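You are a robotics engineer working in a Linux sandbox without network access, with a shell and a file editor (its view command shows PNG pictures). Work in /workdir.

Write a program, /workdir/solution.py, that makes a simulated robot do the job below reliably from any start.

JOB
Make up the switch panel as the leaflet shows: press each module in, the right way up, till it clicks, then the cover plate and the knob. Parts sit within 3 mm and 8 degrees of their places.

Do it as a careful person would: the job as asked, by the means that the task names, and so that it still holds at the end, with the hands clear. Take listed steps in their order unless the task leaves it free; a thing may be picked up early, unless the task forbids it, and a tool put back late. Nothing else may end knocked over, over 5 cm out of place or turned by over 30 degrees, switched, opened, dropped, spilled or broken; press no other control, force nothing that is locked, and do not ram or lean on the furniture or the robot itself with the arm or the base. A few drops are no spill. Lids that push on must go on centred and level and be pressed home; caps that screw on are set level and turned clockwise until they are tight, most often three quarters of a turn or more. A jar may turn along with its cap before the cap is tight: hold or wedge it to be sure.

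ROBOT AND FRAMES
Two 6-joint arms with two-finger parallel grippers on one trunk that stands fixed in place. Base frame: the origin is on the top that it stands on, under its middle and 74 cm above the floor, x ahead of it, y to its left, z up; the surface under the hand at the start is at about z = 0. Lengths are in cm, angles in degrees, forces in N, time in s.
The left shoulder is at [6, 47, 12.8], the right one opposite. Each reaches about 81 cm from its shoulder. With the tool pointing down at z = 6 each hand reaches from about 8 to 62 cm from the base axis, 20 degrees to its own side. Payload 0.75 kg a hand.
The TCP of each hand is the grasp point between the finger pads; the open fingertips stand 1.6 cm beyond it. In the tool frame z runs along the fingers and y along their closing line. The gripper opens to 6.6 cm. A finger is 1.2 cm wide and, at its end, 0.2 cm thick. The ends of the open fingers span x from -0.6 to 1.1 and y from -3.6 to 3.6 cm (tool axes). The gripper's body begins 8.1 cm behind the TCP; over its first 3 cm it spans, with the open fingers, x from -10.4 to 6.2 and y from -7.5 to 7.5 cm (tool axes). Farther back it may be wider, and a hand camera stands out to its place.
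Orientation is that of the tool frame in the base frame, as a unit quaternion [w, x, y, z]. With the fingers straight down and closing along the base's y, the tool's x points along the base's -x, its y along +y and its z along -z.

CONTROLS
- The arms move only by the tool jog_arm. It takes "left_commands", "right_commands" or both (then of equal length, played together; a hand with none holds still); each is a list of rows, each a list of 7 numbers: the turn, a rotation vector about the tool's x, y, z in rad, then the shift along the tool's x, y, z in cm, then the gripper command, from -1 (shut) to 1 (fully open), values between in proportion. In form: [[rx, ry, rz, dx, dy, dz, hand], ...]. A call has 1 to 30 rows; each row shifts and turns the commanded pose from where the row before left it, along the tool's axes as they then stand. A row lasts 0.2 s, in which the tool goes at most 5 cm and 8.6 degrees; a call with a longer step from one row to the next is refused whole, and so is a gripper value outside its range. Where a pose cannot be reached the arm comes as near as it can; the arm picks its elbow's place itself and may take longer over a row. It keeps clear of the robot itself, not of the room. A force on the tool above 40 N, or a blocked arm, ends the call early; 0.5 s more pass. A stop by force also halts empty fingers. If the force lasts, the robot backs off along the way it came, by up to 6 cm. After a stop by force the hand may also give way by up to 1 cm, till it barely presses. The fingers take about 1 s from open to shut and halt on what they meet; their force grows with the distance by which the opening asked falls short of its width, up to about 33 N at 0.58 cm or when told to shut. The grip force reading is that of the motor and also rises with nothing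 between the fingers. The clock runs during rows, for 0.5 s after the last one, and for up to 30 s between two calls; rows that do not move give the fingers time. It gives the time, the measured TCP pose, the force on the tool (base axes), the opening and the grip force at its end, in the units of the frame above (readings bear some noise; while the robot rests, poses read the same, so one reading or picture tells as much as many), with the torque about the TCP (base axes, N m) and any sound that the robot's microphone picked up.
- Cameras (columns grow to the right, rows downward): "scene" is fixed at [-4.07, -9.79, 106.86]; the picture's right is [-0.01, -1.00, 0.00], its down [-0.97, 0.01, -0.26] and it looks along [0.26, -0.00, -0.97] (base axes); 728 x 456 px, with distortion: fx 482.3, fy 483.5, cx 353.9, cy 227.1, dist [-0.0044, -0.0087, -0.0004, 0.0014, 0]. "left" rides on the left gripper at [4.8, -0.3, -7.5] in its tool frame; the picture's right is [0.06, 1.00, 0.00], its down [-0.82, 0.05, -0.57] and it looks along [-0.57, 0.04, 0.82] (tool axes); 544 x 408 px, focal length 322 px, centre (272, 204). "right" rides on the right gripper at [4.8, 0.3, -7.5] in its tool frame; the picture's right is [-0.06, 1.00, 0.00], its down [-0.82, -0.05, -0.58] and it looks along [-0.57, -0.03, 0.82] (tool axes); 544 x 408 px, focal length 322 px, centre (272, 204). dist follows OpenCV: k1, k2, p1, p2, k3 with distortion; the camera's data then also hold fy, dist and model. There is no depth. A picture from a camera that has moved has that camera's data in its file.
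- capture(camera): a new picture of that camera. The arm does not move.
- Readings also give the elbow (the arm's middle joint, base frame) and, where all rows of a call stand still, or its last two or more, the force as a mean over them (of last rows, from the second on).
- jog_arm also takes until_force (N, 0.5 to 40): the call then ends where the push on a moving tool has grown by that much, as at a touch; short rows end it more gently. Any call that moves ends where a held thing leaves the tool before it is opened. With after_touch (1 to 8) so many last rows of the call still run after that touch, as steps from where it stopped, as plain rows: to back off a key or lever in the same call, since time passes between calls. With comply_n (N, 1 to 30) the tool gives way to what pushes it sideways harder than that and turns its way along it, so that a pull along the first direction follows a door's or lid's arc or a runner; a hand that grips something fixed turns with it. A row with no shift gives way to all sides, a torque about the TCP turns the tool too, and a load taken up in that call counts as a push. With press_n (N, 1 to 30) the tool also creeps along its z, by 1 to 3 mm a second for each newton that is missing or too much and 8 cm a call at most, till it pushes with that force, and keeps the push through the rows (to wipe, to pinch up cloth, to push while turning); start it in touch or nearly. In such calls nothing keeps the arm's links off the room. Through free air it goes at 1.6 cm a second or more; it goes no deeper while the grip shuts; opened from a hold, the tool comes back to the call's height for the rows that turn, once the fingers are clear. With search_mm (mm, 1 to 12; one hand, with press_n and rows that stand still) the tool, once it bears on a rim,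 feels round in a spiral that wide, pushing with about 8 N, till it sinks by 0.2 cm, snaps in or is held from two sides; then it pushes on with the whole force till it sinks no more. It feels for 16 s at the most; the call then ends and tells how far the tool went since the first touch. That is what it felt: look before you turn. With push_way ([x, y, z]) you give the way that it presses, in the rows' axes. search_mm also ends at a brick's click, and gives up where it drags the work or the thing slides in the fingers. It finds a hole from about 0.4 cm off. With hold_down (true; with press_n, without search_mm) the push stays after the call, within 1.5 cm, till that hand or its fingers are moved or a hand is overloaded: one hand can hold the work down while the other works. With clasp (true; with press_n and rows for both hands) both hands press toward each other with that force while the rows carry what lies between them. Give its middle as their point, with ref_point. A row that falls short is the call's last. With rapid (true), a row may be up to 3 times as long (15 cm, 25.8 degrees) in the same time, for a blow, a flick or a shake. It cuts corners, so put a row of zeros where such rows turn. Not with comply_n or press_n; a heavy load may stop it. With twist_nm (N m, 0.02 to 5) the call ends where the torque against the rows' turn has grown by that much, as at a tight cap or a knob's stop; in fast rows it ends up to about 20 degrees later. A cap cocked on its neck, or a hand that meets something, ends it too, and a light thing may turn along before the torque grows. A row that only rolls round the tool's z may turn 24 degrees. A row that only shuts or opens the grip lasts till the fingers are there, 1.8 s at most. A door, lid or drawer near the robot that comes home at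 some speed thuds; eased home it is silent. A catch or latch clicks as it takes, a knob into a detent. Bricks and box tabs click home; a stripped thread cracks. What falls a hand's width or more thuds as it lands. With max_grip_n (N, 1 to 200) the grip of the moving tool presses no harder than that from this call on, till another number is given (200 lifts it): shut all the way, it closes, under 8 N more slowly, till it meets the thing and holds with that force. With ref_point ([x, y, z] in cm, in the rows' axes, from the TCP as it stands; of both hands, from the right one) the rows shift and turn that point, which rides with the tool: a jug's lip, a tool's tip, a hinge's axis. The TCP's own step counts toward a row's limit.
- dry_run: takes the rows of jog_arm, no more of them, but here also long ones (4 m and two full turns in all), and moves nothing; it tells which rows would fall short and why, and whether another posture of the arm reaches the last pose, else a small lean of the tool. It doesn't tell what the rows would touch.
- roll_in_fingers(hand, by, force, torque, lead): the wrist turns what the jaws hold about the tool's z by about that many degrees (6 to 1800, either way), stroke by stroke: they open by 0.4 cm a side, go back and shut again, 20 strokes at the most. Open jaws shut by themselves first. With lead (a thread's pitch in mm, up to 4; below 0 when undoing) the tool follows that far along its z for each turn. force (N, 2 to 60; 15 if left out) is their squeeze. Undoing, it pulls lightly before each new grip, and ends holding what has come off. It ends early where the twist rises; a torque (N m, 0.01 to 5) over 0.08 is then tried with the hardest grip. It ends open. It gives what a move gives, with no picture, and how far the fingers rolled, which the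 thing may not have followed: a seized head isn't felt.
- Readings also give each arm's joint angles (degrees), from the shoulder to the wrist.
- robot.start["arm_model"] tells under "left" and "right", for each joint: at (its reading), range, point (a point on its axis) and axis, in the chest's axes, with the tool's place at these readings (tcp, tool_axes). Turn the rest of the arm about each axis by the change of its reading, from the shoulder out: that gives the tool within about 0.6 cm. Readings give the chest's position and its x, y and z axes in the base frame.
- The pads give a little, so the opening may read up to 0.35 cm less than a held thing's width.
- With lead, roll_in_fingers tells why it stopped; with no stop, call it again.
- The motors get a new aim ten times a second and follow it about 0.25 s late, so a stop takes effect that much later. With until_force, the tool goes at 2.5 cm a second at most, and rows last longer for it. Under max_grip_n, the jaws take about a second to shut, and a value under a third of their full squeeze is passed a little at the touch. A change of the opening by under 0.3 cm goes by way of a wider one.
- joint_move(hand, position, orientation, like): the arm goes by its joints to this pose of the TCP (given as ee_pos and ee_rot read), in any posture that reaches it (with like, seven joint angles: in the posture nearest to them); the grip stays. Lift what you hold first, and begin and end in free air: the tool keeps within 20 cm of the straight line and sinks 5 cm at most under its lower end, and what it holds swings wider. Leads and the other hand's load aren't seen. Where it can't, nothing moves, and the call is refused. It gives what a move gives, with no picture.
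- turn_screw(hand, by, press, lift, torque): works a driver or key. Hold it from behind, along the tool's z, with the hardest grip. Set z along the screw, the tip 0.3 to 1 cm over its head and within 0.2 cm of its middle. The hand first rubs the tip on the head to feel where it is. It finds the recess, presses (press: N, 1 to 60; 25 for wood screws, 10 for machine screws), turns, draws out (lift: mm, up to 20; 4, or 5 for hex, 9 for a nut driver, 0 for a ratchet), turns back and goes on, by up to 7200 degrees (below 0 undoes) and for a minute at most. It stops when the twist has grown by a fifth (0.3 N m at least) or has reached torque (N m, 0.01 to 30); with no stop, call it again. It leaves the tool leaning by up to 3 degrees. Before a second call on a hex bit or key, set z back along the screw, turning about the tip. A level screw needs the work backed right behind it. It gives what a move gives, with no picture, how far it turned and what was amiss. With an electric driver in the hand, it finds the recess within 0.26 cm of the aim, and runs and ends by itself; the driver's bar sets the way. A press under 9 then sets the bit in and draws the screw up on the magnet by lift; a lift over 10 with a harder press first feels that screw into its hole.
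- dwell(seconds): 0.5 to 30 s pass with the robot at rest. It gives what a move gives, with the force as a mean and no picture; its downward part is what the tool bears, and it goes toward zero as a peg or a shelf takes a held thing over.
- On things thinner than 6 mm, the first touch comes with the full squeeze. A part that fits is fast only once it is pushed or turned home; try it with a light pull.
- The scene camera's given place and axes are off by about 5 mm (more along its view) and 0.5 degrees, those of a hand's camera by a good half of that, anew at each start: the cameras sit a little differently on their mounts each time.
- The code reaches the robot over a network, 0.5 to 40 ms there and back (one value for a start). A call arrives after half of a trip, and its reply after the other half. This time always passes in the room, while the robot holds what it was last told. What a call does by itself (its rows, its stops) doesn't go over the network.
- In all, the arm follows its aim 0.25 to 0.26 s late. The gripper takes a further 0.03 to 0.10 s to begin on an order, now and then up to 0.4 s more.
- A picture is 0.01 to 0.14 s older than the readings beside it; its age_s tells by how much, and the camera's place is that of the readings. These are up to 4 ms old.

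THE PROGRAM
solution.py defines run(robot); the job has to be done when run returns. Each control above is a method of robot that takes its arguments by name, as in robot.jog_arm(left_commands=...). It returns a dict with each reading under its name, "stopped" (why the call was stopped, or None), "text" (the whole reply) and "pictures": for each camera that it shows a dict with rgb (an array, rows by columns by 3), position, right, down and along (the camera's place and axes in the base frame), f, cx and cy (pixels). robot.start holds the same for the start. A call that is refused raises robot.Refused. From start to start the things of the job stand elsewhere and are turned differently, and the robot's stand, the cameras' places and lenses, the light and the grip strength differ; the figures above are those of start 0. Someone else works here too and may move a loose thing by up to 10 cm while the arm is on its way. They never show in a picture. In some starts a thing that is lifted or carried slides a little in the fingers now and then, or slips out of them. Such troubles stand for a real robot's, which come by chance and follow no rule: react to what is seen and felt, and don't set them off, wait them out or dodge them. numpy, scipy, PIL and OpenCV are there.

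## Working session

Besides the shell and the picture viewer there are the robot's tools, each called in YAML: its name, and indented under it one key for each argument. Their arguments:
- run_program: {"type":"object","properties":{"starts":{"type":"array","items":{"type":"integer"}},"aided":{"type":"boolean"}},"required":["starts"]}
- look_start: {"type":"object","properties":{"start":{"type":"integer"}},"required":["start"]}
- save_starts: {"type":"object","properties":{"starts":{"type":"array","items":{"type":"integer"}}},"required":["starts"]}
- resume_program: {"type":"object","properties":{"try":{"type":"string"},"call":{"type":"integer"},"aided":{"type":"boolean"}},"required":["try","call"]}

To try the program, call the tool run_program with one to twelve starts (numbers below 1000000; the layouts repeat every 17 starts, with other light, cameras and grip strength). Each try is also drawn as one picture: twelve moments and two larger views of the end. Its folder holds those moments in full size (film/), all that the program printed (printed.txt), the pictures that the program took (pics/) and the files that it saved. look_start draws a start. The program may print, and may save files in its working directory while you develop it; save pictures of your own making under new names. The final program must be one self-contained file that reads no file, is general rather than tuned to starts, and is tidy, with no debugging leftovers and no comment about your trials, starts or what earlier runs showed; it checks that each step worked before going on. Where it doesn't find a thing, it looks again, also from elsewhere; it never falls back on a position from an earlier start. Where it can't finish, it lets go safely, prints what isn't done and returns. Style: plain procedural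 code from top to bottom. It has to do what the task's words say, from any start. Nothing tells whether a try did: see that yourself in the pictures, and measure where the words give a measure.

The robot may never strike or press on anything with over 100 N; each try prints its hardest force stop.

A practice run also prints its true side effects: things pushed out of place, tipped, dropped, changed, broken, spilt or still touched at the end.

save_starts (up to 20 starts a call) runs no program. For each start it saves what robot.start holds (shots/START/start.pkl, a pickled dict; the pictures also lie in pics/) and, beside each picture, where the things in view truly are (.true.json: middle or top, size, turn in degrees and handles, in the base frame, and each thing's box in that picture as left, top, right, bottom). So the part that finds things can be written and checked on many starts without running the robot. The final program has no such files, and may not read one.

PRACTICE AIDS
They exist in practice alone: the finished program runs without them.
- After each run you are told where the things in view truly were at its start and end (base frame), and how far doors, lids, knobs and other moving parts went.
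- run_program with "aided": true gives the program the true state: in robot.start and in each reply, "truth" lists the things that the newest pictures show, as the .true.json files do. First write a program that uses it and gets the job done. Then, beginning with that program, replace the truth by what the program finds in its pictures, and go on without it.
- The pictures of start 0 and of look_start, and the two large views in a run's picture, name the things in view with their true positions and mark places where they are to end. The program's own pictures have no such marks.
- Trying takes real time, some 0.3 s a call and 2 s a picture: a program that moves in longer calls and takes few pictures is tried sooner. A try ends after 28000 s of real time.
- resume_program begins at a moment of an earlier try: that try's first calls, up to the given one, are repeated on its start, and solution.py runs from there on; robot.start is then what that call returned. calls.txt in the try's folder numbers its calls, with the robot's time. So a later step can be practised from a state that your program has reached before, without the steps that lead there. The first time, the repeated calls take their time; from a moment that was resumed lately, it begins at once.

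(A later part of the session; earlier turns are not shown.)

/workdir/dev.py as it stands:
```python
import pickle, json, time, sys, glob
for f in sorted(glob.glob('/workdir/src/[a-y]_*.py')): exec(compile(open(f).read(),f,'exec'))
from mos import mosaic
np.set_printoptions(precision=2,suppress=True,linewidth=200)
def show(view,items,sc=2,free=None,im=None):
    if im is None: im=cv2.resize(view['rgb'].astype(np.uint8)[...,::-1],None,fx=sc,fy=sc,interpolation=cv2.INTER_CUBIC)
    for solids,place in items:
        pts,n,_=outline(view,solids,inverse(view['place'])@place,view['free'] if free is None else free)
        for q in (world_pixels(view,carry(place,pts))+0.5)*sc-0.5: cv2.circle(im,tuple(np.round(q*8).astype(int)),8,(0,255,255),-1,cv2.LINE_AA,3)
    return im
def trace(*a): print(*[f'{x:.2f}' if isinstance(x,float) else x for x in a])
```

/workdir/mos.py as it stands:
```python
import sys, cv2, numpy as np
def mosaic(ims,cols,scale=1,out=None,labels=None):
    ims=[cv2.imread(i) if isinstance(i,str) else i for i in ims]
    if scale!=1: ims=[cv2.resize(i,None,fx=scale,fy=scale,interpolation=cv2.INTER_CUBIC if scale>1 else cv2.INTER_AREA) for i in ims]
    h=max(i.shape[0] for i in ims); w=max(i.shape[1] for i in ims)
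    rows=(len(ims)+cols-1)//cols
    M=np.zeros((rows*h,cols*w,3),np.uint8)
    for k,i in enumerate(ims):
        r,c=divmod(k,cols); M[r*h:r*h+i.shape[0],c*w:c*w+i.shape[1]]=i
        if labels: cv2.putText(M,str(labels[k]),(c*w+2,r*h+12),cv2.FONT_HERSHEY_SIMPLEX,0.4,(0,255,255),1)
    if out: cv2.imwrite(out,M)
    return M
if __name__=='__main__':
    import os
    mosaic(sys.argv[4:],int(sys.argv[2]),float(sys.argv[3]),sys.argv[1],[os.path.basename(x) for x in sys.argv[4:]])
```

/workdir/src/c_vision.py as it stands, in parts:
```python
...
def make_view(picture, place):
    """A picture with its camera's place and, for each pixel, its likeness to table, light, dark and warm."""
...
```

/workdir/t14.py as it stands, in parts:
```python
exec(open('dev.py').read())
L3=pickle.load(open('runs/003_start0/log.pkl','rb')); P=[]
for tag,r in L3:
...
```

run_program:
  starts: [0]
  aided: true

```text
start 0: the program ran to its end; ended at 227 s after 128 calls; force stops 0; side effects: none; picture: runs/008_start0/film.png
truly, at the start (base frame, cm): plain rocker module middle [12.8, 6.0, 1.7], turned -96.0 degrees; plain rocker module middle [5.5, -19.1, 1.7], turned -83.0 degrees; plain rocker module middle [24.2, 26.2, 1.7], turned -166.0 degrees; plain rocker module middle [30.8, 24.4, 1.7], turned 125.0 degrees; red-lit rocker module middle [15.8, -27.8, 1.8], turned -141.0 degrees; blank module middle [0.8, 13.6, 1.5], turned 61.0 degrees; fan regulator module middle [41.1, 9.9, 2.1], turned 144.0 degrees; black charger module middle [37.9, 19.7, 1.5], turned -89.0 degrees; amber lamp module middle [9.8, -35.3, 1.7], turned -10.0 degrees; red-lit rocker module middle [21.4, 14.8, 1.8], turned 73.0 degrees; socket module middle [30.5, 13.8,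 1.5], turned -171.0 degrees; red-lit rocker module middle [25.0, -41.9, 1.8], turned -85.0 degrees; socket module middle [37.9, 27.9, 1.5], turned 76.0 degrees; grey regulator knob middle [7.8, 22.0, 0.8], turned -98.0 degrees; white cover plate middle [36.8, -27.3, 2.0], turned -92.0 degrees; beech plate rest middle [36.8, -27.3, 0.8], turned -92.0 degrees
truly, at the end (base frame, cm): plain rocker module middle [10.2, 0.8, 1.7], turned -92.0 degrees; plain rocker module middle [5.5, -19.1, 1.7], turned -83.0 degrees; plain rocker module middle [31.2, 2.9, 4.7], turned -90.0 degrees; plain rocker module middle [30.8, 24.4, 1.7], turned 125.0 degrees; red-lit rocker module middle [15.8, -27.8, 1.8], turned -141.0 degrees; blank module middle [0.8, 13.6, 1.5], turned 61.0 degrees; fan regulator module middle [41.1, 9.9, 2.1], turned 144.0 degrees; black charger module middle [37.9, 19.7, 1.5], turned -89.0 degrees; amber lamp module middle [9.8, -35.3, 1.7], turned -10.0 degrees; red-lit rocker module middle [21.4, 14.8, 1.8], turned 73.0 degrees; socket module middle [30.5, 13.8, 1.5], turned -171.0 degrees; red-lit rocker module middle [25.0, -41.9, 1.8], turned -85.0 degrees; socket module middle [37.9, 27.9, 1.5], turned 76.0 degrees; grey regulator knob middle [7.8, 22.0, 0.8], turned -98.0 degrees; white cover plate middle [36.8, -27.3, 2.0], turned -92.0 degrees; beech plate rest middle [36.8, -27.3, 0.8], turned -92.0 degrees
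wall 156 cpu 39 sim 227 calls 128
```

```bash
cd /workdir && cut -c1-260 runs/008_start0/trace.txt
```

```text
   7    7.5 frame 0.46 1.00 [  0.    -0.   -90.09  28.43  -4.24   5.15]
  10   17.2 sighting left 1.00 [-0.42  1.59 -1.99 -1.51 -0.17  0.21]
  12   21.2 sighting left 0.99 [ 0.97 -0.07  1.37  0.82  0.22  0.2 ]
  15   29.1 sighting left 1.00 [-0.31 -0.09  0.15  0.12 -0.04 -0.01]
  17   31.4 sighting left 0.97 [-0.04  0.03 -0.01  0.01  0.01 -0.04]
  19   35.0 sighting left 0.99 [-0.12  0.02  0.03 -0.04 -0.03  0.08]
  22   42.5 sighting left 0.94 [-0.01  0.08 -0.04  0.01  0.   -0.01]
  24   46.4 sighting left 0.99 [0.06 0.01 0.08 0.04 0.05 0.  ]
  25   51.8 errors [ 0.04 -0.05  0.25 -1.28 -2.16  1.45  0.29  0.12  0.03  0.14  0.31 -0.23] [  0.    -0.   -89.7   28.45  -4.82   5.14]
  28   60.0 sighting right 0.98 [ 1.33  1.24 -2.43 -0.79 -0.01  0.45]
  30   64.3 sighting right 0.99 [ 0.9  -0.63 -0.19  0.22  0.37  0.35]
  32   69.0 sighting right 1.00 [ 0.05  0.15  0.13 -0.1  -0.09 -0.07]
  34   74.3 sighting right 0.99 [ 0.21  0.08 -0.05  0.14  0.01  0.03]
  36   78.3 sighting right 0.99 [ 0.09  0.1   0.06 -0.02  0.05  0.11]
  38   83.9 sighting right 1.00 [ 0.1   0.02  0.03  0.01 -0.02 -0.01]
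  40   87.8 sighting right 0.99 [ 0.13  0.1   0.1   0.01 -0.03  0.04]
  41   93.8 errors [-0.47  0.35 -0.22 -0.07  0.73 -2.69  0.11 -0.09 -0.11 -0.17 -0.06  0.05] [  0.    -0.   -90.4   27.78  -5.16   5.13]
  42   93.8 cover 0.55 0.97 [ -0.     0.   -92.43  37.01 -27.52   1.59]
  42   93.8 parts [('cover', 37.0, -28.0), ('socket', 31.0, 14.0), ('socket', 38.0, 28.0), ('regulator', 42.0, 10.0), ('red', 25.0, -42.0), ('blank', 1.0, 14.0), ('red', 16.0, -28.0), ('plain', 25.0, 26.0), ('red', 22.0, 15.0), ('plain', 13.0, 6.0), ('plain', 
  42   93.8 plan plain 0.00 left [24.56 26.14] [ 0. -0.  0.] [31.49  2.69  2.93]
  47  109.7 near 0.99 [ 0.   -0.   -0.   -0.02  0.    0.05] [  -0.03    0.02 -166.28   24.66   26.02   -0.21]
  51  114.4 at grip 0.04
  52  116.0 width 4.16
  55  122.1 held 0.71 [ 0.51  1.43  0.21 -0.03 -0.08 -0.02]
  55  122.1 panel 0.97 [-0.06  0.   -0.05  0.02  0.   -0.04]
  55  122.1 miss [-1.59 -0.33  0.3  -0.03  0.2  -4.06]
  61  128.7 settled 0.21
  62  128.7 held 0.87 [ 0.18 -1.68  0.07 -0.02 -0.    0.04]
  62  128.7 panel 0.90 [-0.02 -0.05 -0.01 -0.01  0.02 -0.04]
  62  128.7 miss [ 1.47 -0.08  0.22 -0.26  0.17  0.38]
  64  130.6 settled 0.04
  65  130.6 held 0.86 [ 0.2   0.03  0.04 -0.   -0.    0.01]
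  65  130.6 panel 0.96 [-0.04 -0.06 -0.01 -0.    0.   -0.04]
  65  130.6 miss [-0.15 -0.19  0.02 -0.15  0.08 -0.01]
  69  134.3 settled 0.05
  70  134.3 held 0.86 [ 0.14 -0.02  0.04 -0.   -0.    0.  ]
  70  134.3 panel 0.96 [-0.03 -0.05 -0.04 -0.01 -0.   -0.05]
  70  134.3 miss [-0.06 -0.08  0.05 -0.2   0.08  0.02]
  75  139.0 settled 0.14
  76  141.3 inserted [ 0.41  0.19 -0.15 -0.14  0.    0.07] [-0.6, 2.0, 3.6] {}
  77  142.7 released {}
  79  144.4 lies 0.96 [ 0.05  0.02 -0.34  0.02 -0.02  1.5 ]
  83  150.1 press 4 [ 0.06 -0.11  0.38] [0.4, -2.3, 6.2] {}
  84  151.8 press 8 [ 0.27 -0.12  0.21] [2.2, -2.5, 9.9] {}
  85  153.6 press 12 [ 0.29 -0.14  0.02] [1.5, -2.4, 10.7] {}
  86  155.3 extra {'heard': 'snap'}
  86  155.3 press 18 [ 0.16 -0.15 -0.4 ] [-0.8, 1.2, 18.6] {'heard': 'snap'}
  87  157.0 press 25 [ 0.16 -0.15 -0.41] [-2.8, 4.3, 27.0] {}
  88  159.1 plan plain 0.44 left [13.14  5.9 ] [ 0. -8.  0.] [31.47  0.44  2.93]
  93  164.7 near 0.00 [ 0. -0.  0. -0. -0. -0.] [ -0.1   -0.03 -96.07  13.23   5.91  -0.19]
  93  164.7 plan plain 0.44 left [13.23  5.91] [ 0. -8.  0.] [31.47  0.44  2.93]
  98  170.3 near 0.00 [-0.  0.  0.  0. -0.  0.] [ -0.1   -0.03 -96.07  13.23   5.91  -0.19]
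  98  170.3 plan plain 0.44 left [13.23  5.91] [ 0. -8.  0.] [31.47  0.44  2.93]
 103  179.4 near 0.00 [ 0. -0. -0. -0. -0. -0.] [ -0.1   -0.03 -96.07  13.23   5.91  -0.19]
 103  179.4 plan plain 0.44 left [13.23  5.91] [ 0. -8.  0.] [31.47  0.44  2.93]
 108  188.5 near 0.08 [ 0.    0.01  1.9  -0.01 -0.24  0.07] [ -0.11  -0.02 -94.17  13.22   5.67  -0.12]
 108  188.5 plan plain 0.44 left [13.23  5.91] [ 0. -8.  0.] [31.47  0.44  2.93]
 113  197.6 near 0.00 [ 0.  0.  0.  0. -0. -0.] [ -0.1   -0.03 -96.07  13.23   5.91  -0.19]
 113  197.6 plan plain 0.44 left [13.23  5.91] [ 0. -8.  0.] [31.47  0.44  2.93]
 118  207.3 near 0.00 [-0.  0.  0.  0. -0. -0.] [ -0.1   -0.03 -96.07  13.23   5.91  -0.19]
 118  207.3 plan plain 0.44 left [13.23  5.91] [ 0. -8.  0.] [31.47  0.44  2.93]
 123  217.1 near 0.00 [ 0.  0.  0.  0. -0. -0.] [ -0.1   -0.03 -96.07  13.23   5.91  -0.19]
 123  217.1 plan plain 0.44 left [13.23  5.91] [ 0. -8.  0.] [31.47  0.44  2.93]
 128  227.0 near 0.02 [ 0.    0.    0.33 -0.02 -0.24  0.07] [ -0.1   -0.02 -95.74  13.21   5.66  -0.12]
```

```bash
cd /workdir && cat >> dev.py <<'EOF'
def load(run):
    return pickle.load(open(glob.glob(f'/workdir/runs/{run:03d}_*')[0]+'/log.pkl','rb')) if isinstance(run,int) else pickle.load(open(f'/workdir/runs/{run}/log.pkl','rb'))
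def views(L): return {e['n']:e for e in L if e['tag']=='view'}
def restore(e):
    v=make_view(dict(e['cam'],rgb=cv2.imdecode(e['rgb'],1)),e['cam']['place']); v['free']=cv2.imdecode(e['free'],0).astype(np.float32)/255
    job=pickle.loads(e['job']); job['arms']=pickle.loads(e['arms']); arm=[a for a in job['arms'] if a['hand']==e['hand']]
    return v,job,(arm[0] if arm else None)
def sheet(L,ns,cols=4,sc=0.9,out='v/a.png'):
    V=views(L); ims=[]
    for n in ns:
        im=cv2.imdecode(V[n]['rgb'],1)[...,::-1]; im=np.ascontiguousarray(cv2.resize(im,(544,408)) if im.shape[1]!=544 else im); cv2.putText(im,str(n),(5,18),0,0.6,(0,0,255),2); ims.append(im)
    mosaic(ims,cols,sc,out)
EOF
cat > t18.py <<'EOF'
exec(open('dev.py').read())
L=load(8); print(list(views(L))); sheet(L,[44,47,55,62,70,79,91,93],4,0.8)
for e in L:
    if e['tag']=='move' and 44<e['n']<83: print(e['n'],len(e['path']),e['learn'],'step',e['path'][-1]-e['q0'],'err',e['q']-e['path'][-1],'off',e['aim']-e['q'])
EOF
python3 t18.py
```

```text
[7, 10, 12, 15, 17, 19, 22, 24, 28, 30, 32, 34, 36, 38, 40, 42, 45, 47, 55, 62, 65, 70, 79, 91, 93, 96, 98, 101, 103, 106, 108, 111, 113, 116, 118, 121, 123, 126, 128]Traceback (most recent call last):
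  File "/workdir/t18.py", line 2, in <module>
    L=load(8); print(list(views(L))); sheet(L,[44,47,55,62,70,79,91,93],4,0.8)
                                      ~~~~~^^^^^^^^^^^^^^^^^^^^^^^^^^^^^^^^^^^
  File "<string>", line 22, in sheet
KeyError: 44
```

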